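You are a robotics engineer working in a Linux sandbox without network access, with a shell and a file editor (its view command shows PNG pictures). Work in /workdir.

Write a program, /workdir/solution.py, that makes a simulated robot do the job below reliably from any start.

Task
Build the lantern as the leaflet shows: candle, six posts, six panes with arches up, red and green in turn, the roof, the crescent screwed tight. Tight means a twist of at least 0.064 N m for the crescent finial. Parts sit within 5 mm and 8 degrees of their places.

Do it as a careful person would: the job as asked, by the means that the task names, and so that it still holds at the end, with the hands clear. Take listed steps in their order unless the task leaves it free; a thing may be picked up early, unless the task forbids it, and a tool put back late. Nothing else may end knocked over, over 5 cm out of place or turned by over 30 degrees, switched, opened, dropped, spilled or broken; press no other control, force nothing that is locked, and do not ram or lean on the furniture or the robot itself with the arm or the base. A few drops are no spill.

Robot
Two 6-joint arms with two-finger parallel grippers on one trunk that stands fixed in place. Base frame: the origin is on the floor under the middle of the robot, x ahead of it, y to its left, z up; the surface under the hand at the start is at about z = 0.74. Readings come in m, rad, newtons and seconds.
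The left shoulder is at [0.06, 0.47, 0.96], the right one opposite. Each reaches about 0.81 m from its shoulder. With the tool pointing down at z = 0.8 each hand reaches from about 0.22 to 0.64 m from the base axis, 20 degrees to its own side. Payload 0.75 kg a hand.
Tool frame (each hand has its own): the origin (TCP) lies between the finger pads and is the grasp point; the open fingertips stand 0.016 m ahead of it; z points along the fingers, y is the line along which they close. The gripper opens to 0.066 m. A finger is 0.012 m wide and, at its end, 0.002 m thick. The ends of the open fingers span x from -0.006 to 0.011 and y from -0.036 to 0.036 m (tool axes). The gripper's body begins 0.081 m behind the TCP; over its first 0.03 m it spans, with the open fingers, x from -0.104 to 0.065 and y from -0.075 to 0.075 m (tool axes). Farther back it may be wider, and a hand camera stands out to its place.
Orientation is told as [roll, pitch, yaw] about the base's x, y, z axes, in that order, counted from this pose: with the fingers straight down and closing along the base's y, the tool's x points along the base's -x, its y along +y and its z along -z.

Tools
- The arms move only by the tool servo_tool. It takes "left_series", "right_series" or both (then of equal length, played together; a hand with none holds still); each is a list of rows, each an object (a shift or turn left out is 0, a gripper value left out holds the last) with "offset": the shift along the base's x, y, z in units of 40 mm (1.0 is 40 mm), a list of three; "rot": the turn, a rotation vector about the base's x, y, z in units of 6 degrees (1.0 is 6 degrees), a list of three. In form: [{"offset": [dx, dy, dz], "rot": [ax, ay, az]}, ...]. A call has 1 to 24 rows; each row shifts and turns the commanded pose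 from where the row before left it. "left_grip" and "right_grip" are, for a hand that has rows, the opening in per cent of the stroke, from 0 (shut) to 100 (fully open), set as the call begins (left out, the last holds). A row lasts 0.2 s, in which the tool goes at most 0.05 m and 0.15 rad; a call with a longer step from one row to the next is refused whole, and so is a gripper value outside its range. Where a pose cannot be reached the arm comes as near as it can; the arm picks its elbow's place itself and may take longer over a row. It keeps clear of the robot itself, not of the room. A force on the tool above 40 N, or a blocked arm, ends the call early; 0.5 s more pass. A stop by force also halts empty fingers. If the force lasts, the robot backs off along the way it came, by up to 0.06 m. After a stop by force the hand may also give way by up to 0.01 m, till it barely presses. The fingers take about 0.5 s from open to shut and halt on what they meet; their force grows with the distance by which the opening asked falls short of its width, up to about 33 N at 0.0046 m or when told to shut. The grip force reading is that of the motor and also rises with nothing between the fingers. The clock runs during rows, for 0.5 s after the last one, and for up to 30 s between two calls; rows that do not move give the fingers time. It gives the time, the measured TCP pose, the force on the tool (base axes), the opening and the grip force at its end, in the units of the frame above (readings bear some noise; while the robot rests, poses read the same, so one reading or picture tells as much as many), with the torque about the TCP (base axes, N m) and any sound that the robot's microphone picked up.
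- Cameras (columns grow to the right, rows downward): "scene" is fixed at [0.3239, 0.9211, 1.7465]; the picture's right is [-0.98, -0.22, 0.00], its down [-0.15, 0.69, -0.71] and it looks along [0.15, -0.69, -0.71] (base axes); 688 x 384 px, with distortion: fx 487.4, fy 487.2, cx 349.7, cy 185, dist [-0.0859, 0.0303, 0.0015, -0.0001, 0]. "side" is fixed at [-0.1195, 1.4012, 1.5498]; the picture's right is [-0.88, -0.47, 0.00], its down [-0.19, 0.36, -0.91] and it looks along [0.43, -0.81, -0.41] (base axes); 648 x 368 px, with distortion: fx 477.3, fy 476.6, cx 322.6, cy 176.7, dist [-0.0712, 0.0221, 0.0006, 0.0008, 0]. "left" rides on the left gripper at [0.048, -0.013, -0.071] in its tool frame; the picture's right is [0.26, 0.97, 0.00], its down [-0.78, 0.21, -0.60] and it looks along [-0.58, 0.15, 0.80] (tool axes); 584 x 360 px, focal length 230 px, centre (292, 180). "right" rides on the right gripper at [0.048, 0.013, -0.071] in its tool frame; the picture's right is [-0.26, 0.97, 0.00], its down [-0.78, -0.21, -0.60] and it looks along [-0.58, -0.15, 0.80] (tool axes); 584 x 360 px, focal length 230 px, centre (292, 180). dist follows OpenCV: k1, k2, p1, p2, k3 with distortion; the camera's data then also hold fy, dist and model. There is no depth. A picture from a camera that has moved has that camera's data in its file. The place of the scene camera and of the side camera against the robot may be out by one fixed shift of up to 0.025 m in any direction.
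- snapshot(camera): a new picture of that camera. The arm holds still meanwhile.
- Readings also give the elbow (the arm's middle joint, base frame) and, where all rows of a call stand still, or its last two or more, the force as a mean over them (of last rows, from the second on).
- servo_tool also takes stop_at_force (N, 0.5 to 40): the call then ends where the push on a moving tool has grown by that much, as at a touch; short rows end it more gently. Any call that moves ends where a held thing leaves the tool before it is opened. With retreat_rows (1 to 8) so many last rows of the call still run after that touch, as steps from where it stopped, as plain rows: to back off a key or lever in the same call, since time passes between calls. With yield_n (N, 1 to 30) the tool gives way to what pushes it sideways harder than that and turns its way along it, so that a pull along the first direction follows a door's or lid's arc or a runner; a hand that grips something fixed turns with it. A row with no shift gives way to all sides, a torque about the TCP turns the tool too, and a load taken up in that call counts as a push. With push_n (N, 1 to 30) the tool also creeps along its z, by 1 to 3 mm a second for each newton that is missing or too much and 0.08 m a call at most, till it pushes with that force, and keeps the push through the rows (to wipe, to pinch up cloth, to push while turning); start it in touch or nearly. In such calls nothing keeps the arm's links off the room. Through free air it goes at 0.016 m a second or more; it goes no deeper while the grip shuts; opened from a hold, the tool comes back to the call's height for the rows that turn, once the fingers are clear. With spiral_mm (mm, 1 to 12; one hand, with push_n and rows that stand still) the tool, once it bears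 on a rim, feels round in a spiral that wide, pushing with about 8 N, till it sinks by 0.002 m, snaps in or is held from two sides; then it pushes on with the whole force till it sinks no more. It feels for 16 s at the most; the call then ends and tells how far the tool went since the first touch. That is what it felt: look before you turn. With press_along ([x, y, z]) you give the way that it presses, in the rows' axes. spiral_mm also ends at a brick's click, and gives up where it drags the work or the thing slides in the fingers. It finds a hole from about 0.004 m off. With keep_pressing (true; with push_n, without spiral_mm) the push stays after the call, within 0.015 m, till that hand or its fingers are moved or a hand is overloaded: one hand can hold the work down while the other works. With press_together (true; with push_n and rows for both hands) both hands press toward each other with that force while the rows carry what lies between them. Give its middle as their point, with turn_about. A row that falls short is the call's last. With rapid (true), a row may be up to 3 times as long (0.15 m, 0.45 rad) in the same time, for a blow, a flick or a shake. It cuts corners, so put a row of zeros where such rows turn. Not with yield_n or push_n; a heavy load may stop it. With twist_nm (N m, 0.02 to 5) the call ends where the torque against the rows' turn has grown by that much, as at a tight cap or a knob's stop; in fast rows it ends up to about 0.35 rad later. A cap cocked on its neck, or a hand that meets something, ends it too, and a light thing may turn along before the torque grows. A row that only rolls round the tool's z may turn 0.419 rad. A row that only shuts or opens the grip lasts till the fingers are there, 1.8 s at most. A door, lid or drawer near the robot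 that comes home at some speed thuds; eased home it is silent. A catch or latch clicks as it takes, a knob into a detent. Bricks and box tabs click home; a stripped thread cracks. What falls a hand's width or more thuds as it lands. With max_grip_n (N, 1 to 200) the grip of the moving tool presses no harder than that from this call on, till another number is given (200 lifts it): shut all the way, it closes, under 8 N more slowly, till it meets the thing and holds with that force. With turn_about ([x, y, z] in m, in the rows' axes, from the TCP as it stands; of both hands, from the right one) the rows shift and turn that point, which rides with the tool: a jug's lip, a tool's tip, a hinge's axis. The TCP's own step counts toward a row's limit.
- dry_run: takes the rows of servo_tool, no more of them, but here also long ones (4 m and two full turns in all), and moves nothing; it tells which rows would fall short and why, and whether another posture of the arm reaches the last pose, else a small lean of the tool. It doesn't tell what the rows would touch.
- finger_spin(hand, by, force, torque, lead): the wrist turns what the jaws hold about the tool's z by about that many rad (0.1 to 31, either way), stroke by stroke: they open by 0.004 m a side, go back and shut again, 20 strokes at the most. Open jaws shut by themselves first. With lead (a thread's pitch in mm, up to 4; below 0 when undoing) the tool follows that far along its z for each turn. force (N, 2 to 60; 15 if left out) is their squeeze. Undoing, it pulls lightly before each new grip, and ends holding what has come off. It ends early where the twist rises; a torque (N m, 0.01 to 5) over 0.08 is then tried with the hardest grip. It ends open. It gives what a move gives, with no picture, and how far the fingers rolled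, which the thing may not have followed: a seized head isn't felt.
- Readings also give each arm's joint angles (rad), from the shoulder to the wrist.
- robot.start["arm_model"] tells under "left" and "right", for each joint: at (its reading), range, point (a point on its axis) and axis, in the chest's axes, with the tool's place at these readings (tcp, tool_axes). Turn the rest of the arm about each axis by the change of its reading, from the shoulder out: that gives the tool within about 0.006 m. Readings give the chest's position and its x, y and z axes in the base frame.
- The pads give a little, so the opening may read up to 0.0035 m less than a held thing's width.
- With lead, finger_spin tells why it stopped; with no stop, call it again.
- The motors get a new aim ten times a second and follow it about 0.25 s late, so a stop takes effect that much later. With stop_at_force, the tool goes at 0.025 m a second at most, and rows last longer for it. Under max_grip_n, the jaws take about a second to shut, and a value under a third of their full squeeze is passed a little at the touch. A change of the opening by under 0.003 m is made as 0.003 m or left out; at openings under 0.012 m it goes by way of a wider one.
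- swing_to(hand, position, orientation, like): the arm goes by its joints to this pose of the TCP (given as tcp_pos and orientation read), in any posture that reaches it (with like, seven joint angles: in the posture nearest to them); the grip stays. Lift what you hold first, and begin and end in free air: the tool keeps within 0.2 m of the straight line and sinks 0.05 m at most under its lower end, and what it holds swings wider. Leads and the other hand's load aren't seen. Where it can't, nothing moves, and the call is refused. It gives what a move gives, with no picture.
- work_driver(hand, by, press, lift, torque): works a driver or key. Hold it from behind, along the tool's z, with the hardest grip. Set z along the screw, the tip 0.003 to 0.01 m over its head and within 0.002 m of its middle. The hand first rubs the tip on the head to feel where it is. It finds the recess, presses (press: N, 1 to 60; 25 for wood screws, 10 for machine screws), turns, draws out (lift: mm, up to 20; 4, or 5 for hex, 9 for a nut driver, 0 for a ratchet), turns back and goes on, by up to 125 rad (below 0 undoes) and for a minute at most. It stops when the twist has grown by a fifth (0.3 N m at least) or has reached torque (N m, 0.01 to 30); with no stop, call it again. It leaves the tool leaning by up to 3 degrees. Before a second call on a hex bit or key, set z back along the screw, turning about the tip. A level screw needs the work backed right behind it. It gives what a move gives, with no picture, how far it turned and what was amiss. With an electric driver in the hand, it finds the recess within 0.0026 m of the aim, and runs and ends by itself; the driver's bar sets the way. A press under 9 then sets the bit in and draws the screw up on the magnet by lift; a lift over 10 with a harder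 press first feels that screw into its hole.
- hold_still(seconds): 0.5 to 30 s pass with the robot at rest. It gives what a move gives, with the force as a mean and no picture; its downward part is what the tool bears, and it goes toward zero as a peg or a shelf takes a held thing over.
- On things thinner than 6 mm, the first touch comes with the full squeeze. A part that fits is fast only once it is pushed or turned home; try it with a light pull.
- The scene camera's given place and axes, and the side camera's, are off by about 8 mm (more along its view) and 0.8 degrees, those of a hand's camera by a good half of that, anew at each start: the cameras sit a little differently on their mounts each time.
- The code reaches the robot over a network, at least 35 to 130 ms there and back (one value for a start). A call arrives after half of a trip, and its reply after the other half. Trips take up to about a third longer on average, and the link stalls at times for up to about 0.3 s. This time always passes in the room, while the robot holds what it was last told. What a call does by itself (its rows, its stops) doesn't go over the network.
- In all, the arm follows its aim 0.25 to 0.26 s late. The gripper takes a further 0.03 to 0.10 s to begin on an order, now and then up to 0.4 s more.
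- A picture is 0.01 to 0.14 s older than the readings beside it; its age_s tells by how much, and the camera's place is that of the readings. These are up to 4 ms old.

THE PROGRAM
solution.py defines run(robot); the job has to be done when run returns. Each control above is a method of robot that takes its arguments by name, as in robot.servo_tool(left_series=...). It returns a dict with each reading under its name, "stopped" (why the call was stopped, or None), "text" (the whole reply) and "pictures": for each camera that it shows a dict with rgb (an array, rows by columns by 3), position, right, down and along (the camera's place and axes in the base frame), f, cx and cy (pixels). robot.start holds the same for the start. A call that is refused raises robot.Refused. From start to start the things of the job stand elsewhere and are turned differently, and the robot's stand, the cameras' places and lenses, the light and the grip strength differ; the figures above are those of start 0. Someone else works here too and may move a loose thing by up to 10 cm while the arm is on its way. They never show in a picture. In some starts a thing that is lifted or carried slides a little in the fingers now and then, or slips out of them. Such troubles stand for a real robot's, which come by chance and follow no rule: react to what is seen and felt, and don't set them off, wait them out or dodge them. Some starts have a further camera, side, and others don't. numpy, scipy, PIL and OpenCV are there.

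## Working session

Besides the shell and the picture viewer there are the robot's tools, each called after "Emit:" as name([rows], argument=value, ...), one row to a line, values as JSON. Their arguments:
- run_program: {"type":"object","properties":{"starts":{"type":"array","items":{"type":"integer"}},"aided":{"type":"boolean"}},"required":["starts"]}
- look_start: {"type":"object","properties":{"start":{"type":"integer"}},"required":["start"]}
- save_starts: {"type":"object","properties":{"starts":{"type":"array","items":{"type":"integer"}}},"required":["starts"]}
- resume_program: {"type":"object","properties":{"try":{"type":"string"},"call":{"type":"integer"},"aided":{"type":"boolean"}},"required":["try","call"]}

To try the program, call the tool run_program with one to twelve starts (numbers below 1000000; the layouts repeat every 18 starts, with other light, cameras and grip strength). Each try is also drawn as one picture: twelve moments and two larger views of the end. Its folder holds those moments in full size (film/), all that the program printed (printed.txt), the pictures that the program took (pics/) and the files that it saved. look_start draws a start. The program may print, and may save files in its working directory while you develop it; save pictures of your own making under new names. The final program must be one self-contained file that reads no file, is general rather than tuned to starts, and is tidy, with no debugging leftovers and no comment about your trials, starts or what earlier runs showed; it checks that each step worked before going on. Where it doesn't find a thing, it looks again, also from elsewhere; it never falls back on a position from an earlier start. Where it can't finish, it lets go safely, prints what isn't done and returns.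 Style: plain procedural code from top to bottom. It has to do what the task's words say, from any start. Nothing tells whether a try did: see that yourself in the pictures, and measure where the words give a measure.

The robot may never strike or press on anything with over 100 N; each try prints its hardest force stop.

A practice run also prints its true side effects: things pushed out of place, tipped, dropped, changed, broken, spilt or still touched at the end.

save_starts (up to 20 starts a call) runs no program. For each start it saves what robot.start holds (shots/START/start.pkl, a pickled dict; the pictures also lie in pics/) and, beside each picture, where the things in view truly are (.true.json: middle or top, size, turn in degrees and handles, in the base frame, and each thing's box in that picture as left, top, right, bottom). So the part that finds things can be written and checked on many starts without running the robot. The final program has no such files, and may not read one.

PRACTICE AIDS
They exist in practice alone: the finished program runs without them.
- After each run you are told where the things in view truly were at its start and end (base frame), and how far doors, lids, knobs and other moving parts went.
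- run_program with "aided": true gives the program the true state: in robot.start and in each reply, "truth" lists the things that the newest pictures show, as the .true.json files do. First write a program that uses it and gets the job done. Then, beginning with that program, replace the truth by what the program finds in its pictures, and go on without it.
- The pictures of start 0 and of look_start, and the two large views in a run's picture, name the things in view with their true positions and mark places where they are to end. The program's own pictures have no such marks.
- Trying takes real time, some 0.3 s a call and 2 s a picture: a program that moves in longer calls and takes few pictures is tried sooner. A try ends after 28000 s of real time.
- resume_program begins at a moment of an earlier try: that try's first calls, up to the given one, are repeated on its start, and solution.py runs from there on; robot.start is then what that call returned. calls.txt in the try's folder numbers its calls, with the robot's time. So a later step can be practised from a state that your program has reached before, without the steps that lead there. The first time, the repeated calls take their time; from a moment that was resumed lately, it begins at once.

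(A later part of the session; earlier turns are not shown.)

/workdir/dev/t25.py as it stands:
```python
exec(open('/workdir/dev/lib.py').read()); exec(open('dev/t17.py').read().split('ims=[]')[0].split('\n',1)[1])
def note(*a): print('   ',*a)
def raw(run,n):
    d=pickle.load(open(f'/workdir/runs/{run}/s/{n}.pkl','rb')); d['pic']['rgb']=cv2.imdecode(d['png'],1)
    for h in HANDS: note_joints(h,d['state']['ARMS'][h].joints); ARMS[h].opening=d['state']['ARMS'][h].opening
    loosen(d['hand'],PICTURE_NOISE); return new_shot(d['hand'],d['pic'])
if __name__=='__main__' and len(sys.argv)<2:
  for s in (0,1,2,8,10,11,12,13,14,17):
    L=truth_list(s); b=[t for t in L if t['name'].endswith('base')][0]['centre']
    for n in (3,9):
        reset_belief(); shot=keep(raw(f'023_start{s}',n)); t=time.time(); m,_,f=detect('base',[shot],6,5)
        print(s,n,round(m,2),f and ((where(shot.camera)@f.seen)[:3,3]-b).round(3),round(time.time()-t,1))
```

```bash
cd /workdir; cat src/50_motion.py src/55_paths.py src/60_views.py
```

```text
# ---------------------------------------------------------------- moving the arms

LINK = SimpleNamespace()
FULL_OPENING = 0.066
ROW_SHIFT, ROW_TURN = 0.04, np.radians(6)  # the units of a row
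FINGERS_DOWN = np.diag([-1.0, 1, -1])  # the tool's axes at orientation zero
PLAY = np.array([0.002, 0.018, 0.007, 0.0025, 0.003, 0.003])  # how far a joint's command leads it, for friction
SAG = np.array([0, -0.018, 0, 0, 0, 0])  # and for the arm's weight
LEAST_STEP = np.array([0.0005, 0.001, 0.001, 0.002, 0.001, 0.002])  # a joint is not asked for less


class Trouble(Exception):
    """A step did not go as planned."""


def take_readings(reply):
    LINK.reply = reply
    for hand, arm in ARMS.items():
        axes = Rotation.from_euler("xyz", reply[hand + "_orientation"]).as_matrix() @ FINGERS_DOWN
        note_joints(hand, arm_joints(hand, pose(reply[hand + "_tcp_pos"], axes)))
        arm.opening = reply[hand + "_gripper_width"]


def connect(robot):
    LINK.robot, LINK.lenses = robot, {}
    reset_belief()
    take_readings(robot.start)
    for hand, arm in ARMS.items():
        arm.sag, arm.aim = SAG.copy(), arm.joints + SAG
        LINK.lenses[hand] = new_shot(hand, robot.start["pictures"][hand])


def joints_for(hand, tool):
    """The readings at which the tool truly has this pose."""
    frame = FRAMES[hand]
    return arm_joints(hand, inverse(FRAMES[frame.parent].local) @ tool @ inverse(frame.local)) - ARMS[hand].offsets


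def tool_at(hand, joints):
    frame = FRAMES[hand]
    return FRAMES[frame.parent].local @ arm_chain(hand, joints + ARMS[hand].offsets)[0] @ frame.local


def rows_to(hand, aim):
    """The rows that take an arm's command to new joint angles."""
    arm = ARMS[hand]
    before, after, arm.aim = arm_chain(hand, arm.aim)[0], arm_chain(hand, aim)[0], aim
    offset, rotation = after[:3, 3] - before[:3, 3], turn_vector(after[:3, :3] @ before[:3, :3].T)
    count = 1 + int(max(length(offset) / 0.049, length(rotation) / 0.148))
    return count * [{"offset": (offset / count / ROW_SHIFT).tolist(), "rot": (rotation / count / ROW_TURN).tolist()}]


def servo(hand, rows, opening=None, **options):
    """Plays rows; a stop on the way is trouble."""
    if opening is not None:
        options[hand + "_grip"] = 100 * min(opening / FULL_OPENING, 1)
    for first in range(0, len(rows), 24):
        take_readings(LINK.robot.servo_tool(**{hand + "_series": rows[first:first + 24]}, **options))
        if LINK.reply["stopped"]:
            ARMS[hand].aim = ARMS[hand].joints
            raise Trouble(LINK.reply["stopped"])


def swing(hand, joints):
    """Goes to a posture by the joints, which also makes the arm's command exactly known."""
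    arm, tool = ARMS[hand], arm_chain(hand, joints)[0]
    like = np.insert(joints * (-SIDE[hand], 1, 1, -SIDE[hand], 1, -SIDE[hand]), 2, 0)
    orientation = Rotation.from_matrix(tool[:3, :3] @ FINGERS_DOWN).as_euler("xyz")
    take_readings(LINK.robot.swing_to(hand=hand, position=tool[:3, 3].tolist(), orientation=orientation.tolist(), like=like.tolist()))
    arm.aim = joints


def follow(hand, path, free=True, **options):
    """Goes through joint readings, one to a row, with each joint's command leading it by its friction.

    In free air, how far the joints end behind their commands is kept for the next move.
    """
    arm = ARMS[hand]
    start, reached, way, rows = arm.joints, arm.joints, np.zeros(6), []
    for joints in path:
        moves = np.abs(joints - reached) > LEAST_STEP
        way, reached = np.where(moves, np.sign(joints - reached), way), np.where(moves, joints, reached)
        lead = np.where(way == 0, np.clip(arm.aim - reached - arm.sag, -PLAY, PLAY), way * PLAY)
        rows += rows_to(hand, reached + arm.sag + lead)
    servo(hand, rows + [{}], **options)
    if free:
        lag = reached - arm.joints
        if np.abs(lag).max() > 0.12:
            raise Trouble(f"the {hand} arm did not get where it was sent")
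        arm.sag = arm.sag + np.abs(way) * lag * (0.6 if np.abs(arm.joints - start).max() > 0.2 else 0.35)


def straight_path(hand, start, goal, speed):
    """Joint readings, a row apart, on the straight line between two tool poses."""
    step = to_step(inverse(start) @ goal)
    count = 1 + int(max(length(step[:3]) / (0.2 * speed), length(step[3:]) / min(0.13, 1.5 * speed)))
    return [joints_for(hand, start @ from_step(step * part)) for part in np.arange(1, count + 1) / count]


def joint_path(hand, start, goal, speed, row_turn=0.135):
    """Joint readings, a row apart, with all joints turning evenly."""
    parts = np.linspace(0, 1, 9)
    tools = [arm_chain(hand, start + part * (goal - start))[0] for part in parts]
    steps = np.array([to_step(inverse(before) @ after) for before, after in zip(tools, tools[1:])])
    rows = np.r_[0, np.cumsum(np.maximum(length(steps[:, :3]) / (0.2 * speed), length(steps[:, 3:]) / row_turn))]
    count = 1 + int(rows[-1])
    return [start + part * (goal - start) for part in np.interp(np.arange(1, count + 1) / count * rows[-1], rows, parts)]


def move_straight(hand, goal, speed=0.06, **options):
    path = straight_path(hand, where(hand), goal, speed)
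    if path[-1][2] < 0.4 or np.abs(np.diff([ARMS[hand].joints] + path, axis=0)).max() > 0.6:
        raise Trouble(f"the {hand} arm cannot go straight there")
    follow(hand, path, **options)


def sideways(hand, tip, step):
    """The turns of waist and wrist that move a point which rides with the tool by a level step."""
    arm = ARMS[hand]
    _, points, axes = arm_chain(hand, arm.joints + arm.offsets)
    effects = np.cross(axes, apply(where(hand), tip) - points)[[0, 4], :2]
    waist, wrist = np.linalg.lstsq(effects.T, step[:2], rcond=0.1)[0]
    return np.array([waist, 0, 0, 0, wrist, 0])


def line_up(hand, goal, tip, tolerance, tries=4):
    """Nudges waist and wrist till a point that rides with the tool is plumb with its place at the goal."""
    for _ in range(tries):
        miss = (apply(goal, tip) - apply(where(hand), tip))[:2]
        if length(miss) < tolerance:
            break
        follow(hand, [ARMS[hand].joints + sideways(hand, tip, miss)])


def set_grip(hand, opening, **options):
    servo(hand, [{}], opening, **options)


def take_shot(hand):
    loosen(hand, PICTURE_NOISE)
    return new_shot(hand, LINK.robot.snapshot(camera=hand)["pictures"][hand])


def look(hand, *names):
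    """Takes a picture and corrects the belief of these things; returns those that it showed."""
    shot = take_shot(hand)
    return [name for name in names if see(shot, name)]


# ---------------------------------------------------------------- room to move

LOWEST_JOINTS = np.array([-2.9, -1.7, 0.5, -2.4, 0.3, -2.9])
HIGHEST_JOINTS = np.array([2.9, 1.15, 2.7, 2.4, 2.1, 2.9])
LONGEST_REACH = 0.592  # from the shoulder to the wrist
ROOMY = 0.03  # a gap larger than this counts as this
PARKED = {hand: np.array([-0.25 * SIDE[hand], -0.45, 1.75, 0, 1.5, 0]) for hand in HANDS}


def strain(joints):
    """How awkward a posture is: a stretched elbow and a straight wrist make the arm's moves scatter."""
    if (joints < LOWEST_JOINTS).any() or (joints > HIGHEST_JOINTS).any():
        return np.inf
    return (8 * max(0, 1.2 - joints[2]) ** 2 + 4 * max(0, 0.7 - joints[4]) ** 2
            + 0.15 * joints[3] ** 2 + 0.02 * joints[5] ** 2)


def depth_gap(shape, frame, points):
    """About how near some points come to a shape's solids; below zero inside them."""
    local = apply(inverse(frame), points)
    local = local[length(local - shape.centre) < shape.radius + ROOMY]
    if not len(local):
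        return ROOMY
    planes = shape.planes.transpose(1, 0, 2)
    return float((planes[..., :3] @ local.T.astype(np.float32) + planes[..., 3:]).max(0).min())


def pack(parts, floor=-np.inf):
    """A room: shapes with their poses, above a floor."""
    return SimpleNamespace(parts=parts, cloud=np.vstack([apply(frame, shape.cloud) for shape, frame in parts]),
                           centres=np.array([apply(frame, shape.centre) for shape, frame in parts]),
                           radii=np.array([shape.radius for shape, _ in parts]), floor=floor)


def surroundings(hand, ignore=()):
    """All that a hand and its load could run into: the things, the mat and the other arm."""
    other = OTHER[hand]
    parts = [(shape_of(name), where(name)) for name in things() if name not in ignore and not rides_on(name, hand)]
    if other not in ignore:
        parts += arm_parts(other, ARMS[other].joints, ARMS[other].opening)
    return pack(parts + [(SHAPES["stand"], np.eye(4))], where("mat")[2, 3])


def load_of(hand):
    """What a hand holds: shapes with their poses in the tool's frame."""
    return [(shape_of(name), relate(name, hand)[0]) for name in things() if rides_on(name, hand)]


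def gap(parts, room):
    """The least gap between some shapes and the room round them."""
    least = ROOMY
    for shape, frame in parts:
        vertices = apply(frame, shape.vertices)
        least = min(least, vertices[:, 2].min() - room.floor)
        near = np.flatnonzero(length(room.centres - apply(frame, shape.centre)) < room.radii + shape.radius + ROOMY)
        if len(near):
            least = min(least, depth_gap(shape, frame, room.cloud), *(depth_gap(*room.parts[index], vertices) for index in near))
    return least


def hand_parts(tool, opening):
    return [(fingers_shape(round(opening, 4)), tool), (SHAPES["palm"], tool)]


def arm_gap(hand, joints, opening, room, load=()):
    parts = arm_parts(hand, joints, opening)
    return gap(parts[:3] + [(shape, parts[0][1] @ local) for shape, local in load], room)


def raised(hand, joints, height):
    """The readings with the tool lifted to a height, drawn in as far as the arm's reach demands."""
    tool = tool_at(hand, joints)
    if tool[2, 3] >= height:
        return joints
    tool[2, 3] = height
    wrist = tool[:3, 3] - WRIST_TO_TCP * tool[:3, 2] - SHOULDER[hand]
    tool[:2, 3] -= unit(wrist[:2]) * max(0, length(wrist[:2]) - np.sqrt(max(0.04, LONGEST_REACH ** 2 - wrist[2] ** 2)))
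    return np.clip(joints_for(hand, tool), LOWEST_JOINTS, HIGHEST_JOINTS)


def plan_path(hand, start, goal, opening, room, load):
    """A path up, across and down that keeps a margin, or near its ends as much as they do; else None."""
    def gap_at(joints):
        return arm_gap(hand, joints, opening, room, load)

    ends = [(tool_at(hand, joints)[:3, 3], gap_at(joints)) for joints in (start, goal)]

    def clear(leg, margin):
        probes = joint_path(hand, *leg, 0.06, 0.06)
        for joints in (probe for first in range(5) for probe in probes[first::5]):
            place = tool_at(hand, joints)[:3, 3]
            if gap_at(joints) < min(margin, *(there - 0.002 + 0.1 * length(place - end) for end, there in ends)):
                return False
        return True

    lower = min(place[2] for place, _ in ends)
    for margin, detour in ((0.025, None), (0.012, None), (0.012, 0.4), (0.012, 0.8)):
        for height in lower + np.array([0, 0.03, 0.06, 0.09, 0.12, 0.15, 0.19, 0.24, 0.3]):
            above = [raised(hand, start, height), raised(hand, goal, height)]
            if detour:
                above.insert(1, (1 - detour) * (above[0] + above[1]) / 2 + detour * PARKED[hand])
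            stops = [start] + above + [goal]
            legs = [(leg, leg[0] is above[-1] or leg[1] is above[0]) for leg in zip(stops, stops[1:]) if leg[0] is not leg[1]]
            if all(clear(leg, 0.009 if upright else margin) for leg, upright in legs):
                return [joints for leg, upright in legs for joints in joint_path(hand, *leg, 0.12 if upright else 0.2) + [leg[1]]]
    return None


def travel(hand, joints, opening=None):
    """Takes an arm to a posture; an idle arm that is in the way is parked first."""
    arm, other = ARMS[hand], OTHER[hand]
    if np.abs(joints - arm.joints).max() < 0.01 and opening is None:
        return
    widest, load = max(arm.opening, opening or 0), load_of(hand)
    if not held_by(other) and arm_gap(hand, joints, widest, pack(arm_parts(other, ARMS[other].joints, FULL_OPENING)), load) < 0.02:
        park(other)
    path = plan_path(hand, arm.joints, joints, widest, surroundings(hand), load)
    if path is None and not held_by(other) and joints is not PARKED[hand]:
        park(other)
        path = plan_path(hand, arm.joints, joints, widest, surroundings(hand), load)
    if path is None:
        raise Trouble(f"no free path for the {hand} arm")
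    follow(hand, path, opening=opening)


def park(hand):
    travel(hand, PARKED[hand])


# ---------------------------------------------------------------- choosing where to look from


def tool_axes(azimuth, lean, roll=0.0):
    """Fingers leaning from straight down toward an azimuth; unrolled, the camera is on their near side."""
    return turn(Z * azimuth) @ turn(-Y * lean) @ FINGERS_DOWN @ turn(Z * roll)


def viewpoint(hand, point, distance, axes, pixel=(0, -70)):
    """The tool's pose, of these axes, that puts a point at a pixel counted from the picture's centre."""
    mount = FRAMES[hand + " camera"].local
    ray = axes @ mount[:3, :3] @ unit(np.r_[pixel, LINK.lenses[hand].focal])
    return pose(point - distance * ray - axes @ mount[:3, 3], axes)


def view_error(hand, tool, name, around):
    """About how far off a thing would be fitted, were the open hand at this pose."""
    shape, camera = shape_of(name), inverse(tool @ FRAMES[hand + " camera"].local)
    blockers = [(part, camera @ frame, margin) for part, frame, margin in [(fingers_shape(FULL_OPENING), tool, 0.002)] + around]
    slopes = visible_edges(LINK.lenses[hand], shape, camera @ where(name), blockers).slopes
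    if len(slopes) < 25:
        return 0.01
    cov = np.linalg.inv(slopes.T @ slopes * min(1, 100 / len(slopes)) + np.diag(spread(0.002, 0.03) ** -2.0))
    arms = np.concatenate([np.broadcast_to(np.eye(3), (len(shape.vertices), 3, 3)),
                           np.cross(np.eye(3), shape.vertices[:, None]).transpose(0, 2, 1)], 2)
    return np.sqrt(np.einsum("nij,jk,nik", arms, cov, arms) / len(arms))


def best_view(hand, names, avoid=()):
    """The posture from which a free hand sees these things best, unlike those to avoid; None if there is none."""
    random, room, arm = BELIEF.random, surroundings(hand), ARMS[hand]
    point = apply(where(names[0]), shape_of(names[0]).centre)
    around = [scenery(hand, name) for name in names]
    options = []
    for index in range(400):
        axes = tool_axes(heading(point - SHOULDER[hand]) + random.normal(0, 0.7), random.uniform(-0.2, 1.0), random.normal(0, 0.9))
        tool = viewpoint(hand, point, random.uniform(0.13, 0.3), axes, random.uniform((-90, -110), (90, -20)))
        tool = tool if index else where(hand)
        joints = joints_for(hand, tool)
        if (strain(joints) > 2 or any(np.abs(joints - old).max() < 0.5 for old in avoid)
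                or arm_gap(hand, joints, FULL_OPENING, room) < 0.025):
            continue
        errors = [view_error(hand, tool, name, blockers) for name, blockers in zip(names, around)]
        if errors[0] < 0.01:
            effort = 0.06 * np.abs(joints - arm.joints).max() + 0.1 * bool(index)
            options.append((np.log(errors[0] + 0.5 * sum(errors[1:])) + effort, index, joints))
        if len(options) == 40:
            break
    return min(options)[2] if options else None


def inspect(hand, *names, tries=2):
    """Looks at things with a free hand, from elsewhere if need be; tells whether the first one was seen."""
    used = []
    for _ in range(tries):
        joints = best_view(hand, names, used)
        if joints is None:
            break
        travel(hand, joints, FULL_OPENING if ARMS[hand].opening < 0.06 else None)
        if names[0] in look(hand, *names[::-1]):
            return True
        used.append(joints)
    return False


def nearer_hand(name):
    """The free hand whose shoulder is nearer to a thing."""
    return min((hand for hand in HANDS if not held_by(hand)), key=lambda hand: length(where(name)[:3, 3] - SHOULDER[hand]))
```

```bash
cd /workdir; cat src/62_search.py src/65_grips.py
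```

```text
# ---------------------------------------------------------------- searching the mat
# Pictures are laid on a map of the table, in the mat's frame. Where none of them shows the
# blue mat, something stands on it; footprints are matched there and checked by a fit.

CELL = 0.003
CELLS = np.stack(np.meshgrid(np.arange(-0.3, 0.35, CELL), np.arange(-0.6, 0.65, CELL), [0.0], indexing="ij"), -1)[:, :, 0]
# Where a hand looks: x and y to its own side, distance, lean and roll.
OVERVIEWS = [(0.48, 0.05, 0.40, 0.3, 0), (0.50, 0.05, 0.38, 0.45, 1.3), (0.44, 0.1, 0.38, 0.4, 2.6),
             (0.44, 0.27, 0.42, 0.1, 0), (0.48, 0.12, 0.38, 0.45, -1.3), (0.56, 0.25, 0.40, 0.35, 0)]
MORE_OVERVIEWS = [(0.32, 0.02, 0.38, 0.1, 0.5), (0.58, 0.05, 0.38, 0.55, 0.6), (0.36, 0.2, 0.38, 0.3, 2.6),
                  (0.58, 0.2, 0.36, 0.6, 2.2), (0.5, 0.42, 0.4, 0.2, 0.8), (0.32, 0.38, 0.4, 0.0, -1.5)]
FLAT = spin(X, np.pi / 2)
UPRIGHT = np.eye(4)
# How a thing can rest on the mat, and how often it then looks the same in a full turn.
ATTITUDES = {"base": [(UPRIGHT, 6)], "roof": [(UPRIGHT, 6)], "post rack": [(UPRIGHT, 2)], "pane rack": [(UPRIGHT, 2)],
             "candle": [(UPRIGHT, 12), (FLAT, 1)], "crescent": [(UPRIGHT, 2), (spin(X, 1.868), 1)],
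             "post": [(FLAT, 2)], "red pane": [(FLAT, 1)], "green pane": [(FLAT, 1)]}
SURE_FIT = 0.6


def overview(hand, x, y, distance, lean, roll):
    point = np.array([x, y * SIDE[hand], where("mat")[2, 3]])
    return joints_for(hand, viewpoint(hand, point, distance, tool_axes(heading(point - SHOULDER[hand]), lean, roll * SIDE[hand])))


def lay_out(shot):
    """Notes where a shot was taken from, and which cells it shows as mat (1) and as something else (-1)."""
    mount = FRAMES[shot.camera].local
    shot.mat = inverse(tool_at(shot.hand, shot.joints) @ mount) @ where("mat")
    shot.fingers = [(fingers_shape(FULL_OPENING), inverse(mount), 0.002)]
    points = apply(shot.mat, CELLS)
    pixels = np.clip(project(shot, points), -1, 9999).astype(np.float32)
    red, _, blue = np.moveaxis(cv2.remap(cv2.GaussianBlur(shot.image, (0, 0), 0.8), pixels, None, cv2.INTER_LINEAR), 2, 0)
    blueness, shown = (blue - red) / (blue + red + 0.3), in_picture(shot, points, 2)
    of_mat = np.percentile(blueness[shown], 95)
    shown[shown] = unhidden(points[shown], shot.fingers)
    shot.cells = np.where(blueness > max(0.02, 0.4 * of_mat), 1, -1 * (red > 0.3)) * shown
    return shot


def cell_of(points):
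    """Map coordinates as OpenCV draws them: column, then row."""
    return np.round((points - CELLS[0, 0])[..., 1::-1] / CELL).astype(np.int32)


def footprint(points, size):
    return cv2.fillConvexPoly(np.zeros(size, np.uint8), cv2.convexHull(points), 1)


def floor_map(shots):
    """1 where something unknown stands on the mat, -1 on the bare mat, and 0 where nothing is to be found."""
    cells = np.array([shot.cells for shot in shots])
    bare = cv2.morphologyEx(((cells == 1).sum(0) > 0.25 * (cells == -1).sum(0)).astype(np.uint8), cv2.MORPH_OPEN, np.ones((3, 3)))
    _, labels, sizes, _ = cv2.connectedComponentsWithStats(bare)
    bare = (labels > 0) & (sizes[labels, 4] > 0.1 * sizes[1:, 4].max(initial=0))
    if not bare.any():
        return np.zeros(bare.shape, np.float32), None
    outline = cv2.boxPoints(cv2.minAreaRect(np.argwhere(bare)[:, ::-1].astype(np.float32)))
    floor = np.where(bare, -1, (cells == -1).any(0)) * footprint(outline.astype(np.int32), bare.shape)
    for name in things():
        if FRAMES[name].parent == "mat":
            floor[footprint(cell_of(apply(FRAMES[name].local, shape_of(name).vertices)), bare.shape) > 0] = -0.3
    return floor.astype(np.float32), CELLS[0, 0, :2] + CELL * outline[:, ::-1]


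def resting(shape, axes, place=(0, 0, 0)):
    """The pose of a shape that rests on the mat with these axes, its middle over a place."""
    middle = axes[:3, :3] @ shape.centre
    return pose((place[0] - middle[0], place[1] - middle[1], -(shape.vertices @ axes[2, :3]).min()), axes[:3, :3])


def candidates(shape, attitude, symmetry, floor):
    """The poses on the mat at which a shape's footprint suits the map best: a few turns at each of a few places."""
    found, reach, period = [], int(shape.radius / CELL) + 6, 2 * np.pi / symmetry
    for yaw in np.linspace(0, period, 1 + int(period * max(shape.radius / 0.012, 3)), endpoint=False):
        rest = resting(shape, spin(Z, yaw) @ attitude)
        inside = np.zeros((2 * reach + 1,) * 2, np.uint8)
        for _, vertices in shape.solids:
            inside |= footprint(np.round(apply(rest, vertices)[:, 1::-1] / CELL).astype(np.int32) + reach, inside.shape)
        rim = cv2.dilate(inside, np.ones((11, 11))) - cv2.dilate(inside, np.ones((3, 3)))
        scores = cv2.filter2D(floor, -1, inside / inside.sum() - 0.7 * rim / rim.sum(), borderType=cv2.BORDER_CONSTANT)
        peaks = (scores == cv2.dilate(scores, np.ones((9, 9)))) & (scores > 0.3)
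        found += [(score, place, rest) for score, place in zip(scores[peaks], CELLS[peaks])]
    chosen, turns = [], 10 if symmetry == 1 else 3
    for _, place, rest in sorted(found, key=lambda option: -option[0]):
        if len(chosen) < 4 * turns and sum(length(place - old) < 0.03 for old, _ in chosen) < turns:
            chosen.append((place, rest))
    return [pose(place) @ rest for place, rest in chosen]


def try_place(kind, place, shots, sigmas):
    """Fits a thing near a pose on the mat, in the shots that show it best: the merit, and the best shot and fit."""
    shape, views = SHAPES[kind], []
    root = adjoint(inverse(place) @ pose(apply(place, shape.centre))) * sigmas
    for shot in shots:
        blockers = shot.fingers + [(shape_of(name), shot.mat @ relate(name, "mat")[0], 0.001) for name in things() if rides_on(name, "mat")]
        points = apply(shot.mat @ place, shape.cloud[::1 + len(shape.cloud) // 60])
        share = unhidden(points[in_picture(shot, points)], blockers).sum() / len(points)
        if share > 0.6 and length(points.mean(0)) < 0.35 + 4 * shape.radius:
            views.append((share ** 2 / length(points.mean(0)), shot, blockers))
    fits = [(shot, fit_shape(shot, shape, shot.mat @ place, root @ root.T, blockers))
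            for _, shot, blockers in sorted(views, key=lambda view: -view[0])[:2]]
    return (np.mean([merit(fit) for _, fit in fits]), *max(fits, key=lambda option: merit(option[1]))) if fits else (0, None, None)


def detect(kind, shots, loose=1):
    """Fits a thing that is not on the map yet: the best merit, and the poses in its shot's camera and on the mat."""
    shape, floor, best = SHAPES[kind], floor_map(shots)[0], (0, None, None)
    sigmas = spread((0.006, 0.006, 0.002 * loose), (0.007 * loose, 0.007 * loose, 0.005 / shape.radius))
    for attitude, symmetry in ATTITUDES[kind]:
        for place in candidates(shape, attitude, symmetry, floor):
            worth, shot, fit = try_place(kind, place, shots, sigmas)
            if worth > best[0]:
                found, eye = inverse(shot.mat) @ fit.seen, inverse(shot.mat)[:3, 3]
                rest = resting(shape, spin(Z, heading((found @ inverse(attitude))[:3, 0])) @ attitude)
                ray = apply(found, shape.centre) - eye
                best = (worth, fit.seen, resting(shape, rest, eye + ray * (apply(rest, shape.centre)[2] - eye[2]) / ray[2]))
    note("detect", kind, best[0])
    return best


def put_on_mat(name, place, size):
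    put(name, "mat", place, spread(0.0002, 0.002 if place[2, 2] > 0.99 else 0.02))
    slacken(name, size)


def redness(name, shots):
    """How much redder than green a pane's faces look."""
    colours = [np.zeros((0, 3))]
    for shot in shots:
        seen = shot.mat @ relate(name, "mat")[0]
        points = apply(seen, np.array([[x, 0, z] for x in (-0.012, 0.012) for z in (0.03, 0.04, 0.05, 0.08, 0.1)]))
        others = [(shape_of(other), shot.mat @ relate(other, "mat")[0], 0.004) for other in things() if other != name]
        clear = in_picture(shot, points) & unhidden(points, shot.fingers + others)
        if clear.any() and abs(seen[:3, 1] @ unit(points[0])) > 0.3:
            colours.append(sample(shot.image, project(shot, points[clear])[None])[0])
    colours = np.vstack(colours)
    return np.median(colours[:, 0] - colours[:, 1]) if len(colours) else 0.0


def take_overview(hand, view):
    travel(hand, overview(hand, *view), FULL_OPENING)
    return take_shot(hand)


def sight_base(shot):
    """Looks for the base all over a shot whose arm is not yet known to be true; tells whether it is there."""
    frame = FRAMES["base"]
    parent, frame.parent = frame.parent, None
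    worth, seen, place = detect("base", [lay_out(shot)], loose=5)
    frame.parent = parent
    if worth < SURE_FIT:
        return False
    if parent is None:
        put_on_mat("base", place, 0.02)
    expected = relate("base", shot.camera)[0]
    seen = max((seen @ same for same in SAME_LOOK["base"]), key=lambda option: np.trace(option[:3, :3].T @ expected[:3, :3]))
    assume("base", shot.camera, seen, spread(0.003, 0.02))
    return True


def calibrate(hand):
    """Learns an arm's errors from the base and its own fingers, as seen in all overviews; returns those shots."""
    shots, sightings = [], 0
    for index, view in enumerate(OVERVIEWS + MORE_OVERVIEWS):
        if index >= len(OVERVIEWS) and sightings >= 3:
            break
        shots.append(take_overview(hand, view))
        if index % 3 == 0:
            see(shots[-1], hand)
        if sightings or sight_base(shots[-1]):
            sightings += see(shots[-1], "base")
    park(hand)
    if not sightings:
        raise Trouble(f"the {hand} hand's camera does not find the base")
    return shots


def search(name, shots=()):
    """Finds a thing anywhere on the mat: in these shots, or else in new ones from more and more places."""
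    kind, last, shots = FRAMES[name].kind, where(name)[:3, 3], list(shots)
    FRAMES[name].parent = None
    hands = sorted((hand for hand in HANDS if not held_by(hand)), key=lambda hand: length(last - SHOULDER[hand]))
    rounds = [(hand, views[first:first + 3]) for views in (OVERVIEWS, MORE_OVERVIEWS) for hand in hands for first in (0, 3)]
    for hand, views in [(None, [])] * bool(shots) + rounds:
        shots += [lay_out(take_overview(hand, view)) for view in views]
        worth, _, place = detect(kind, shots)
        if worth > (GOOD_FIT if kind.endswith("rack") else SURE_FIT):
            put_on_mat(name, place, 0.003)
            return
    raise Trouble(f"the {kind} is nowhere to be seen")


def survey():
    """Looks over the mat with both hands and finds all things."""
    for name in ("base", "roof", "post rack", "pane rack", "candle", "crescent"):
        add_frame(name, None, np.eye(4), np.zeros(6), name)
    shots = [shot for hand in HANDS for shot in calibrate(hand)]
    shots = [lay_out(shot) for shot in shots]
    JOB.mat_outline = floor_map(shots)[1]
    for name in ("roof", "post rack", "pane rack"):
        search(name, shots)
    panes = [f"pane {index}" for index in range(6)]
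    for index, pane in enumerate(panes):
        add_frame(f"post {index}", "post rack", POST_PLACES[index], spread((0.0005, 0.0005, 0.0002), (0.025, 0.025, 0.02)), "post")
        add_frame(pane, "pane rack", PANE_PLACES[index], spread((0.0007, 0.0005, 0.0002), (0.03, 0.005, 0.02)), "green pane")
    for pane in sorted(panes, key=lambda pane: redness(pane, shots))[3:]:
        FRAMES[pane].kind = "red pane"
    for name in ("candle", "crescent"):
        search(name, shots)
    return shots
# ---------------------------------------------------------------- choosing grips
# A grip is the tool's pose in the thing's frame, with the width between the fingers.

PAD = shift(-0.003, 0, -0.008)  # from the middle of the finger pads to the TCP
REACH_IN, LIFT = 0.04, 0.03  # the straight approach to a grip, and the lift after it
HANDOVER_COST = 1.0
YAWS = [spin(Z, angle) for angle in np.arange(12) * np.pi / 6]
END_OVER_END = shift(z=POST_LENGTH) @ spin(X, np.pi)
SAME_LOOK = {"candle": YAWS, "post": YAWS + [END_OVER_END @ yaw for yaw in YAWS], "roof": YAWS[::2], "base": YAWS[::2],
             "red pane": YAWS[::6], "green pane": YAWS[::6], "crescent": YAWS[::6]}


def fan(frame, width, cost=0.0, leans=np.arange(-15, 16) * np.pi / 16):
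    """The grips that close along a frame's y, coming down its z or leaning from that."""
    return [SimpleNamespace(tool=frame @ spin(Y, np.pi + lean) @ PAD, width=width, cost=cost) for lean in leans]


def all_grips():
    pane = [grip for x, z, cost in ((0, 0.018, 0), (0.012, 0.016, 0.1), (-0.012, 0.016, 0.1), (0.012, 0.045, 0.2), (-0.012, 0.045, 0.2))
            for grip in fan(shift(x, 0, PANE_HEIGHT - z), PANE_THICKNESS, cost)]
    some = np.arange(-4, 5) * 0.2
    return {"candle": fan(shift(z=0.036), 0.0374) + fan(shift(z=0.022), 0.0374, 0.2),
            "post": (fan(shift(z=POST_LENGTH - 0.016), 2 * POST_RADIUS) + fan(shift(z=POST_LENGTH - 0.045), 2 * POST_RADIUS, 0.3)),
            "red pane": pane, "green pane": pane,
            "roof": [grip for yaw in YAWS[:2] for grip in fan(yaw @ shift(z=0.0715), 0.0252, leans=some)],
            "crescent": [grip for yaw in YAWS[:6] for grip in fan(yaw @ shift(z=0.0085), 0.0256)] + fan(shift(z=0.03), 0.003, 0.1),
            "base": fan(slot_pose(0) @ shift(z=0.011), 0.0093, leans=some) + fan(slot_pose(0) @ shift(z=0.011) @ YAWS[6], 0.0093, leans=some)}


GRIPS = all_grips()


def opening_for(width):
    return min(width + 0.016, FULL_OPENING)


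def tool_cost(hand, tool, lift):
    """How awkward it is to have the tool at a pose, and a little above it and behind it."""
    if tool[2, 2] > -0.25:
        return np.inf
    cost = strain(joints_for(hand, tool)) + 0.5 * np.arccos(min(1, -tool[2, 2])) ** 2
    if cost < np.inf:
        cost += 0.3 * max(strain(joints_for(hand, near)) for near in (shift(z=lift) @ tool, tool @ shift(z=-REACH_IN)))
    return cost


def has_room(hand, tool, width, room):
    """Whether the open hand can come straight to a pose."""
    opening = opening_for(width)
    return (gap(hand_parts(tool, opening)[:1], room) > 0.0012 and gap(hand_parts(tool, opening)[1:], room) > 0.008
            and arm_gap(hand, joints_for(hand, tool @ shift(z=-REACH_IN / 2)), opening, room) > 0.004
            and arm_gap(hand, joints_for(hand, tool @ shift(z=-REACH_IN)), opening, room) > 0.006)


def usable_grips(hand, name, places, grips, room):
    """For each grip that a hand can have on a thing at one of some places: its cost, its index and the tool's pose."""
    kind, found = FRAMES[name].kind, []
    itself = pack([(shape_of(name), np.eye(4))])
    for index in grips:
        grip = GRIPS[kind][index]
        tools = [place @ same @ grip.tool for place in places for same in SAME_LOOK[kind]]
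        costs = [tool_cost(hand, tool, LIFT) for tool in tools]
        if min(costs) < 4 and (kind == "base" or gap(hand_parts(grip.tool, grip.width + 0.003), itself) > 0.0005):
            best = next((k for k in np.argsort(costs)[:6] if costs[k] < 4 and has_room(hand, tools[k], grip.width, room)), None)
            if best is not None:
                found.append((costs[best] + grip.cost, index, tools[best]))
    return sorted(found, key=lambda option: option[0])


def second_grips(name, first, width, options):
    """The grips among the options, in all their likenesses, that a second hand can take beside a first one."""
    kind = FRAMES[name].kind
    giver = pack(hand_parts(first, opening_for(width)))
    for cost, index, _ in options:
        grip = GRIPS[kind][index]
        for second in (same @ grip.tool for same in SAME_LOOK[kind]):
            if -0.8 < first[:3, 2] @ second[:3, 2] < 0.25:
                fingers, palm = hand_parts(second, opening_for(grip.width))
                if gap([fingers], giver) > 0.005 and gap([palm], giver) > 0.02:
                    yield cost, second, grip.width


def choose_grip(name, endings):
    """The hand, grip and width with which to pick a thing up so that it can reach one of the endings."""
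    kind, here, best = FRAMES[name].kind, where(name), (np.inf,)
    for hand in HANDS:
        for cost, index, tool in usable_grips(hand, name, [here], range(len(GRIPS[kind])), surroundings(hand, [name, OTHER[hand]])):
            grip, width = inverse(here) @ tool, GRIPS[kind][index].width
            rest = next((more for more, other, _ in endings[hand] if other == index), np.inf)
            if cost / 2 + HANDOVER_COST < min(best[0], cost / 2 + rest):
                onward = next(second_grips(name, grip, width, endings[OTHER[hand]][:25]), (np.inf,))
                rest = min(rest, HANDOVER_COST + onward[0])
            if cost / 2 + rest < best[0]:
                best = (cost / 2 + rest, hand, grip, width)
    if best[0] == np.inf:
        raise Trouble(f"no grip on the {kind} is within reach")
    return best[1:]


def meeting_place(giver, name, second, width):
    """A pose of the held thing in which the other hand can take its grip; None if there is none."""
    taker, first = OTHER[giver], inverse(FRAMES[name].local)
    random, options = BELIEF.random, []
    for _ in range(2500):
        tool = pose(random.uniform((0.3, -0.08, 0.94), (0.45, 0.08, 1.06)),
                    tool_axes(-SIDE[giver] * random.normal(1.2, 0.5), random.uniform(0, 1.7), random.uniform(-np.pi, np.pi)))
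        place = tool @ inverse(first)
        cost = strain(joints_for(giver, tool))
        if cost < 1.5:
            cost += strain(joints_for(taker, place @ second)) + strain(joints_for(taker, place @ second @ shift(z=-0.07))) / 2
            options.append((cost + 0.3 * (1 + place[:3, 2] @ -Z), place))
    rooms = {hand: surroundings(hand, [name, OTHER[hand]]) for hand in HANDS}
    for cost, place in sorted(options, key=lambda option: option[0])[:20]:
        if (cost < 3 and arm_gap(giver, joints_for(giver, place @ first), FULL_OPENING, rooms[giver], load_of(giver)) > 0.025
                and arm_gap(taker, joints_for(taker, place @ second), opening_for(width), rooms[taker]) > 0.025):
            return place
    return None
```

```bash
cd /workdir; cat src/70_handling.py dev/hooks.py dev/lib.py dev/show.py dev/t26.py
```

```text
# ---------------------------------------------------------------- handling a thing

GRIP_FORCE = {"candle": 20}


def with_support(name):
    """A thing, after the rack or base that it stands in."""
    parent = FRAMES[name].parent
    return [parent, name] if FRAMES[parent].kind else [name]


def pinch(hand, name, grip):
    """From now on the thing rides with the hand, whose pads have drawn it into the plane between them."""
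    slip = to_step(relate(name, hand)[0] @ grip) * (1, 0, 1, 0, 1, 0)
    put(name, hand, from_step(slip) @ inverse(grip), spread(0, (0, 0, 0.02)))
    loosen(name, (0.001, 0.0003, 0.001, 0.006, 0.015, 0.006), grip)


def take(hand, name, grip, width):
    """Closes a hand on a thing that lies somewhere or is in the other hand."""
    kind, giver = FRAMES[name].kind, FRAMES[name].parent
    travel(hand, joints_for(hand, where(name) @ grip @ shift(z=-REACH_IN)), opening_for(width))
    if not look(hand, *with_support(name)) and not (giver in HANDS and look(giver, name)):
        note("not seen before the grip:", name)
    move_straight(hand, where(name) @ grip @ shift(z=-REACH_IN * 0.7))
    line_up(hand, where(name) @ grip @ shift(z=-REACH_IN * 0.7), np.zeros(3), 0.0015, 1)
    move_straight(hand, where(name) @ grip)
    line_up(hand, where(name) @ grip, np.zeros(3), 0.0008, 2)
    note("at grip", name, mm(to_step(inverse(grip) @ relate(hand, name)[0])))
    set_grip(hand, 0, max_grip_n=GRIP_FORCE.get(kind, 200))
    ARMS[hand].grip_width = ARMS[hand].opening
    note("gripped", mm(ARMS[hand].opening), mm(width))
    if not max(0.0007, width - 0.0045) < ARMS[hand].opening < width + 0.0015:
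        let_go(hand, width)
        raise Trouble(f"the {hand} hand missed the {kind}")
    pinch(hand, name, grip)


def let_go(hand, width, parent=None):
    """Opens a hand and draws it back along its fingers; what it held is left on the parent."""
    name = held_by(hand)
    set_grip(hand, opening_for(width))
    if name:
        attach(name, parent)
    move_straight(hand, where(hand) @ shift(z=-REACH_IN), 0.05)


def pick_up(name, endings):
    hand, grip, width = choose_grip(name, endings)
    note("pick", name, hand, "lean", np.arccos(-(where(name) @ grip)[2, 2]), mm(grip[:3, 3]), joints_for(hand, where(name) @ grip))
    take(hand, name, grip, width)
    move_straight(hand, shift(z=LIFT) @ where(hand), 0.05)
    slacken(name, 0.0007)
    look(hand, name)


def hand_over(name, options):
    """Passes a held thing to the other hand, in one of the grips that this hand can finish with."""
    giver = FRAMES[name].parent
    taker, giver_width = OTHER[giver], ARMS[giver].opening + 0.0013
    for _, second, width in islice(second_grips(name, inverse(FRAMES[name].local), giver_width, options), 6):
        place = meeting_place(giver, name, second, width)
        if place is not None:
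            break
    else:
        raise Trouble(f"the hands cannot meet on the {FRAMES[name].kind}")
    note("handover", name, mm(second[:3, 3]), joints_for(giver, place @ inverse(FRAMES[name].local)), joints_for(taker, place @ second))
    travel(giver, joints_for(giver, place @ inverse(FRAMES[name].local)))
    slacken(name, 0.0007)
    inspect(taker, name)
    take(taker, name, second, width)
    let_go(giver, giver_width)
    slacken(name, 0.001)
    look(giver, name)
    look(taker, name)
    park(giver)


def best_ending(name, places):
    """Of some places and their likenesses, the one that the holding hand brings a thing to most easily; else None."""
    hand, grip = FRAMES[name].parent, inverse(FRAMES[name].local)
    room = surroundings(hand, [OTHER[hand]])
    goals = [place @ same for place in places for same in SAME_LOOK[FRAMES[name].kind]]
    costs = [tool_cost(hand, goal @ grip, LIFT) for goal in goals]
    return next(((costs[k], goals[k]) for k in np.argsort(costs) if costs[k] < 4.5 and has_room(hand, goals[k] @ grip, ARMS[hand].opening, room)),
                (np.inf, None))


def get_hold(name, places, only=None):
    """Gets a thing into a hand that can bring it to one of some places; returns that hand and place.

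    With only, just this hand and these grips may do the last part.
    """
    kind = FRAMES[name].kind
    allowed = only or {hand: range(len(GRIPS[kind])) for hand in HANDS}
    endings = {hand: usable_grips(hand, name, places, allowed.get(hand, []), surroundings(hand, [name, OTHER[hand]])) for hand in HANDS}
    note("endings", name, {hand: [(round(c, 2), i) for c, i, _ in options[:3]] for hand, options in endings.items()})
    if FRAMES[name].parent not in HANDS:
        find(name)
        pick_up(name, endings)
    hand = FRAMES[name].parent
    cost, goal = best_ending(name, places) if hand in allowed else (np.inf, None)
    onward = next(second_grips(name, inverse(FRAMES[name].local), ARMS[hand].opening + 0.0013, endings[OTHER[hand]]), (np.inf,))
    if onward[0] + HANDOVER_COST < cost:
        hand_over(name, endings[OTHER[hand]])
        hand, (cost, goal) = OTHER[hand], best_ending(name, places)
    if goal is None:
        raise Trouble(f"the {kind} is held in a way that does not reach its place")
    return hand, goal


# ======== development hooks
import pickle as _pk, time as _tm, json as _js, glob as _gl, os as _os, traceback as _tb
np.set_printoptions(precision=2,suppress=True,linewidth=200)
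_LOG=open('log.txt','a'); _N=[0]; _CALL=[0]; _T0=_tm.time()
def log(*a): print(f"[{LINK.reply['time_s']:6.1f} c{_CALL[0]}]",*a,file=_LOG,flush=True)
def _state(): return dict(FRAMES=FRAMES,ARMS=ARMS,cov=BELIEF.cov,JOB=globals().get('JOB'))
def _restore(s):
    FRAMES.clear(); FRAMES.update(s['FRAMES']); ARMS.clear(); ARMS.update(s['ARMS']); BELIEF.cov=s['cov']
    if s.get('JOB') is not None: JOB.__dict__.update(s['JOB'].__dict__)
_new_shot=new_shot
def new_shot(hand,picture):
    s=_new_shot(hand,picture); _N[0]+=1; s.n=_N[0]; _os.makedirs('s',exist_ok=True)
    st=_state(); st['cov']=st['cov'].astype(np.float64)
    _pk.dump(dict(hand=hand,pic={k:v for k,v in picture.items() if k!='rgb'},png=cv2.imencode('.png',picture['rgb'])[1],state=st,t=LINK.reply['time_s'],call=_CALL[0]),open(f's/{s.n}.pkl','wb'))
    return s
class _Rb:
    def __init__(s,rb): s._rb=rb; s.start=rb.start; s.Refused=rb.Refused; s.truth=rb.start.get('truth')
    def __getattr__(s,k):
        f=getattr(s._rb,k)
        def g(**a):
            r=f(**a); _CALL[0]+=1
            if r.get('truth'): s.truth=r['truth']
            if r.get('stopped'): log('STOPPED',k,r['stopped'])
            snd=[l for l in str(r.get('text')).split('\n') if 'sound' in l.lower() or 'heard' in l.lower()]
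            if snd: log('SOUND',snd)
            return r
        return g
def mm(v): return (np.asarray(v)*1e3).round(2)
def checkpoint(tag): _pk.dump(dict(_state(),call=_CALL[0],n=_N[0]),open(f'cp_{tag}.pkl','wb')); log('CHECKPOINT',tag,'call',_CALL[0])
def resume(robot,path):
    LINK.robot=_Rb(robot); LINK.lenses=_pk.load(open("/workdir/dev/lenses.pkl","rb")); reset_belief(); s=_pk.load(open(path,'rb')); _restore(s); _CALL[0]=s['call']; take_readings(robot.start)
def start_no(): return int(_os.getcwd().split('start')[-1].split('_')[0])
KIND={'lantern base':'base','battery candle':'candle','brass post':'post','red pane':'red pane','green pane':'green pane','lantern roof':'roof','crescent finial':'crescent'}
def truth_list(s):
    L=[]
    for f in _gl.glob(f'/workdir/shots/{s%18}/pics/*.true.json'):
        for t in _js.load(open(f))['things']:
            if t['name'] in KIND and not any(length(np.array(t['centre'])-u['centre'])<.004 for u in L): L.append(t)
    return L
def from_truth(L,sig=1.):
    M=inverse(FRAMES['mat'].local); G=lambda n:[t for t in L if t['name'].endswith(n)]
    for n,k in (('base','base'),('roof','roof'),('candle','candle')):
        t=G(n)[0]; add_frame(k,'mat',M@shift(*t['centre'][:2],.752)@spin(Z,np.radians(t['yaw'])),spread((.001*sig,.001*sig,.0001),(.001,.001,.01*sig)),k)
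    for n,k,PL in (('post','post rack',POST_PLACES),('pane','pane rack',PANE_PLACES)):
        c=np.mean([t['centre'] for t in G(n)],0); yaw=np.radians(np.median([t['yaw'] for t in G(n)])+90)
        T=shift(c[0],c[1],.752)@spin(Z,wrap(yaw,np.pi)); add_frame(k,'mat',M@T,spread((.002*sig,.002*sig,.0001),(.001,.001,.01*sig)),k)
        for i,p in enumerate(PL):
            t=min(G(n),key=lambda t:length((T@p)[:2,3]-t['centre'][:2]))
            add_frame(f'{n} {i}',k,p,spread((.0005,.0005,.0002),(.025,.01 if n=='pane' else .025,.02)),KIND[t['name']])
    t=G('finial')[0]; c=np.array(t['centre'])
    if t['tilt']<20: add_frame('crescent','mat',M@shift(c[0],c[1],.752)@spin(Z,np.radians(t['yaw'])),spread((.002,.002,.0001),(.002,.002,.03)),'crescent')
    else:
        add_frame('crescent','mat',M@pose(c)@spin(Z,np.radians(t['yaw']))@spin(X,np.radians(t['tilt']))@shift(z=-.0285),spread(.002,.03),'crescent')

_run=None
def guarded(f):
    def g(robot):
        try: f(robot)
        except Exception: log(_tb.format_exc()); raise
    return g
def note(*a): log(*[np.round(x,2) if isinstance(x,(float,np.floating)) else x for x in a])
_see=see
def see(shot,name):
    fits=[(fit_thing(shot,name,m),m) for m in (0,.004)]; before=relate(name,shot.camera)[0]
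    fit,moved=max(fits,key=lambda o:merit(o[0])-20*o[1]); ok=merit(fit)>=GOOD_FIT
    if ok: slacken(name,moved); accept(shot,name,fit)
    log('  shot',shot.n,shot.hand,name,'none' if fit is None else f"{'' if ok else 'X'}{fit.quality:.2f}/{len(fit.trust)}/s{fit.surprise:.1f}{' MOVED' if moved else ''}"); return ok
_servo=servo
def servo(hand,rows,opening=None,**o):
    try: _servo(hand,rows,opening,**o)
    finally: print(_CALL[0],hand,len(rows),*np.r_[ARMS[hand].joints,ARMS[hand].aim,ARMS[hand].sag,ARMS[hand].opening,LINK.reply[hand+'_ft_force']].round(4),file=_SV,flush=True)
_SV=open('servo.txt','a')
"""development: load the source parts as one namespace"""
import glob,pickle,time,sys,os
for _f in sorted(glob.glob('/workdir/src/[0-9]*.py')): exec(compile(open(_f).read(),_f,'exec'))
np.set_printoptions(precision=4,suppress=True,linewidth=200)
sys.path.insert(0,'/workdir/dev')
from sheet import sheet
def rd(h,r): return pose(r[h+'_tcp_pos'],Rotation.from_euler('xyz',r[h+'_orientation']).as_matrix()@np.diag([-1.,1,-1]))
def campose(p):
    u,_,vt=np.linalg.svd(np.array([p['right'],p['down'],p['along']]).T); return pose(p['position'],u@vt)
def drawfit(shot,fits,n=450,box=None):
    E=[(f.edges,f.trust) if hasattr(f,'edges') else (f,np.ones(len(f.pixels))) for f in fits if f is not None]
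    u=np.vstack([e.pixels for e,_ in E]+[np.zeros((0,2))])
    if box is None: box=np.r_[np.maximum(u.min(0)-8,0),np.minimum(u.max(0)+8,shot.size)] if len(u) else np.r_[0,0,shot.size]
    b=np.array(box).astype(int); im=shot.rgb[b[1]:b[3],b[0]:b[2]]; s=n/max(im.shape[:2]); im=cv2.resize(im,None,fx=s,fy=s,interpolation=cv2.INTER_CUBIC)
    for e,tr in E:
        for a,v,t in zip(e.pixels,e.normals,tr):
            c=(a-b[:2]+.5)*s-.5; d=np.array([-v[1],v[0]])*min(3,s*.7)
            cv2.line(im,tuple(((c-d)*16).astype(int)),tuple(((c+d)*16).astype(int)),(255,0,255) if t>.4 else (0,255,255),1,cv2.LINE_AA,4)
    return im
def square(im,n=450):
    k=n/max(im.shape[:2]); return cv2.resize(im,None,fx=k,fy=k,interpolation=cv2.INTER_AREA if k<1 else cv2.INTER_CUBIC)
def load(run,n,restore=True):
    d=pickle.load(open(f'/workdir/runs/{run}/s/{n}.pkl','rb')); s=d['state']; d['pic']['rgb']=cv2.imdecode(d['png'],1)
    if not hasattr(BELIEF,'random'): reset_belief()
    FRAMES.clear(); FRAMES.update(s['FRAMES']); ARMS.clear(); ARMS.update(s['ARMS']); BELIEF.cov=s['cov']
    if s.get('JOB') is not None: JOB.__dict__.update(s['JOB'].__dict__)
    shot=new_shot(d['hand'],d['pic']); shot.hand=d['hand']; shot.t=d['t']; return shot
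def wire(shot,shape,T,im,s=1,col=(0,255,0)):
    for _,e in shape.solids:
        lo,up=np.split(e,2)
        for a,b in zip(np.vstack([lo,lo,up]),np.vstack([up,np.roll(lo,1,0),np.roll(up,1,0)])):
            P=apply(T,np.linspace(a,b,30)); P=P[P[:,2]>.012]
            if len(P)>1: cv2.polylines(im,[(((project(shot,P)+.5)*s-.5)*16).astype(np.int32)],0,col,1,cv2.LINE_AA,4)
    return im
"""show.py run n:name,name ... -> /tmp/s.png ; fits anew from the saved belief"""
exec(open('/workdir/dev/lib.py').read())
run=sys.argv[1]; ims=[]; N=int(os.environ.get('N',420))
for a in sys.argv[2:]:
    n,_,names=a.partition(':'); shot=load(run,int(n)); raw=names.endswith('!'); names=names.rstrip('!')
    if not names: ims.append(square(shot.rgb,N)); continue
    fits=[fit_thing(shot,k) for k in names.split(',')]; print(n,[None if f is None else (round(f.quality,2),len(f.trust),round(f.surprise,1),(f.step*1e3).round(1)) for f in fits])
    u=np.vstack([f.edges.pixels for f in fits if f is not None]+[np.zeros((0,2))])
    if not len(u): ims.append(square(shot.rgb,N)); continue
    c=(u.min(0)+u.max(0))/2; r=(u.max(0)-u.min(0)).max()/2+12; box=np.r_[np.maximum(c-r,0),np.minimum(c+r,shot.size)]
    ims.append(drawfit(shot,[] if raw else fits,N,box))
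k=max(1,1300//N); H=[max(i.shape[0] for i in ims[j:j+k]) for j in range(0,len(ims),k)]; out=np.zeros((sum(H),N*min(k,len(ims))+2,3),np.uint8)
for i,im in enumerate(ims): y=sum(H[:i//k]); out[y:y+im.shape[0],i%k*N:i%k*N+im.shape[1]]=im
cv2.imwrite('/tmp/s.png',out[...,::-1])
import sys; A=sys.argv[1:]; sys.argv+=['x']
exec(open('/workdir/dev/t25.py').read())
V=[]
def note(*a): V.append(a)
def travel(*a): pass
def park(*a): pass
ims=[];D_=[]
for s in map(int,A):
    it=iter(range(3,15)); take_shot=lambda h:raw(f'023_start{s}',next(it)); reset_belief(); raw(f'023_start{s}',1); LINK.lenses={h:SimpleNamespace(focal=230) for h in HANDS}; V.clear()
    t=time.time(); MORE_OVERVIEWS.clear(); shots=survey(); L=truth_list(s); E={}
    for n in things():
        k=FRAMES[n].kind
        if 'rack' in k: continue
        c=apply(where(n),SHAPES[k].centre); d=min((np.array(u['centre'])-c for u in L if KIND[u['name']]==k),key=length); E[k[-4:]]=max(E.get(k[-4:],0),round(float(length(d[:2]))*1e3))
    fl,o=floor_map(shots); print(s,round(time.time()-t),E,o.min(0).round(2),o.max(0).round(2),[round(float(v[2]),2) for v in V])

    P={n:FRAMES[n].parent for n in things()}
    for n in P: FRAMES[n].parent=None
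    ims.append(((floor_map(shots)[0]+1)*127).astype(np.uint8)[::-1,::-1])
ims+=[ims[0]*0]*(-len(ims)%3); cv2.imwrite('/tmp/s.png',np.vstack([np.hstack(ims[i:i+3]) for i in range(0,len(ims),3)]))
```

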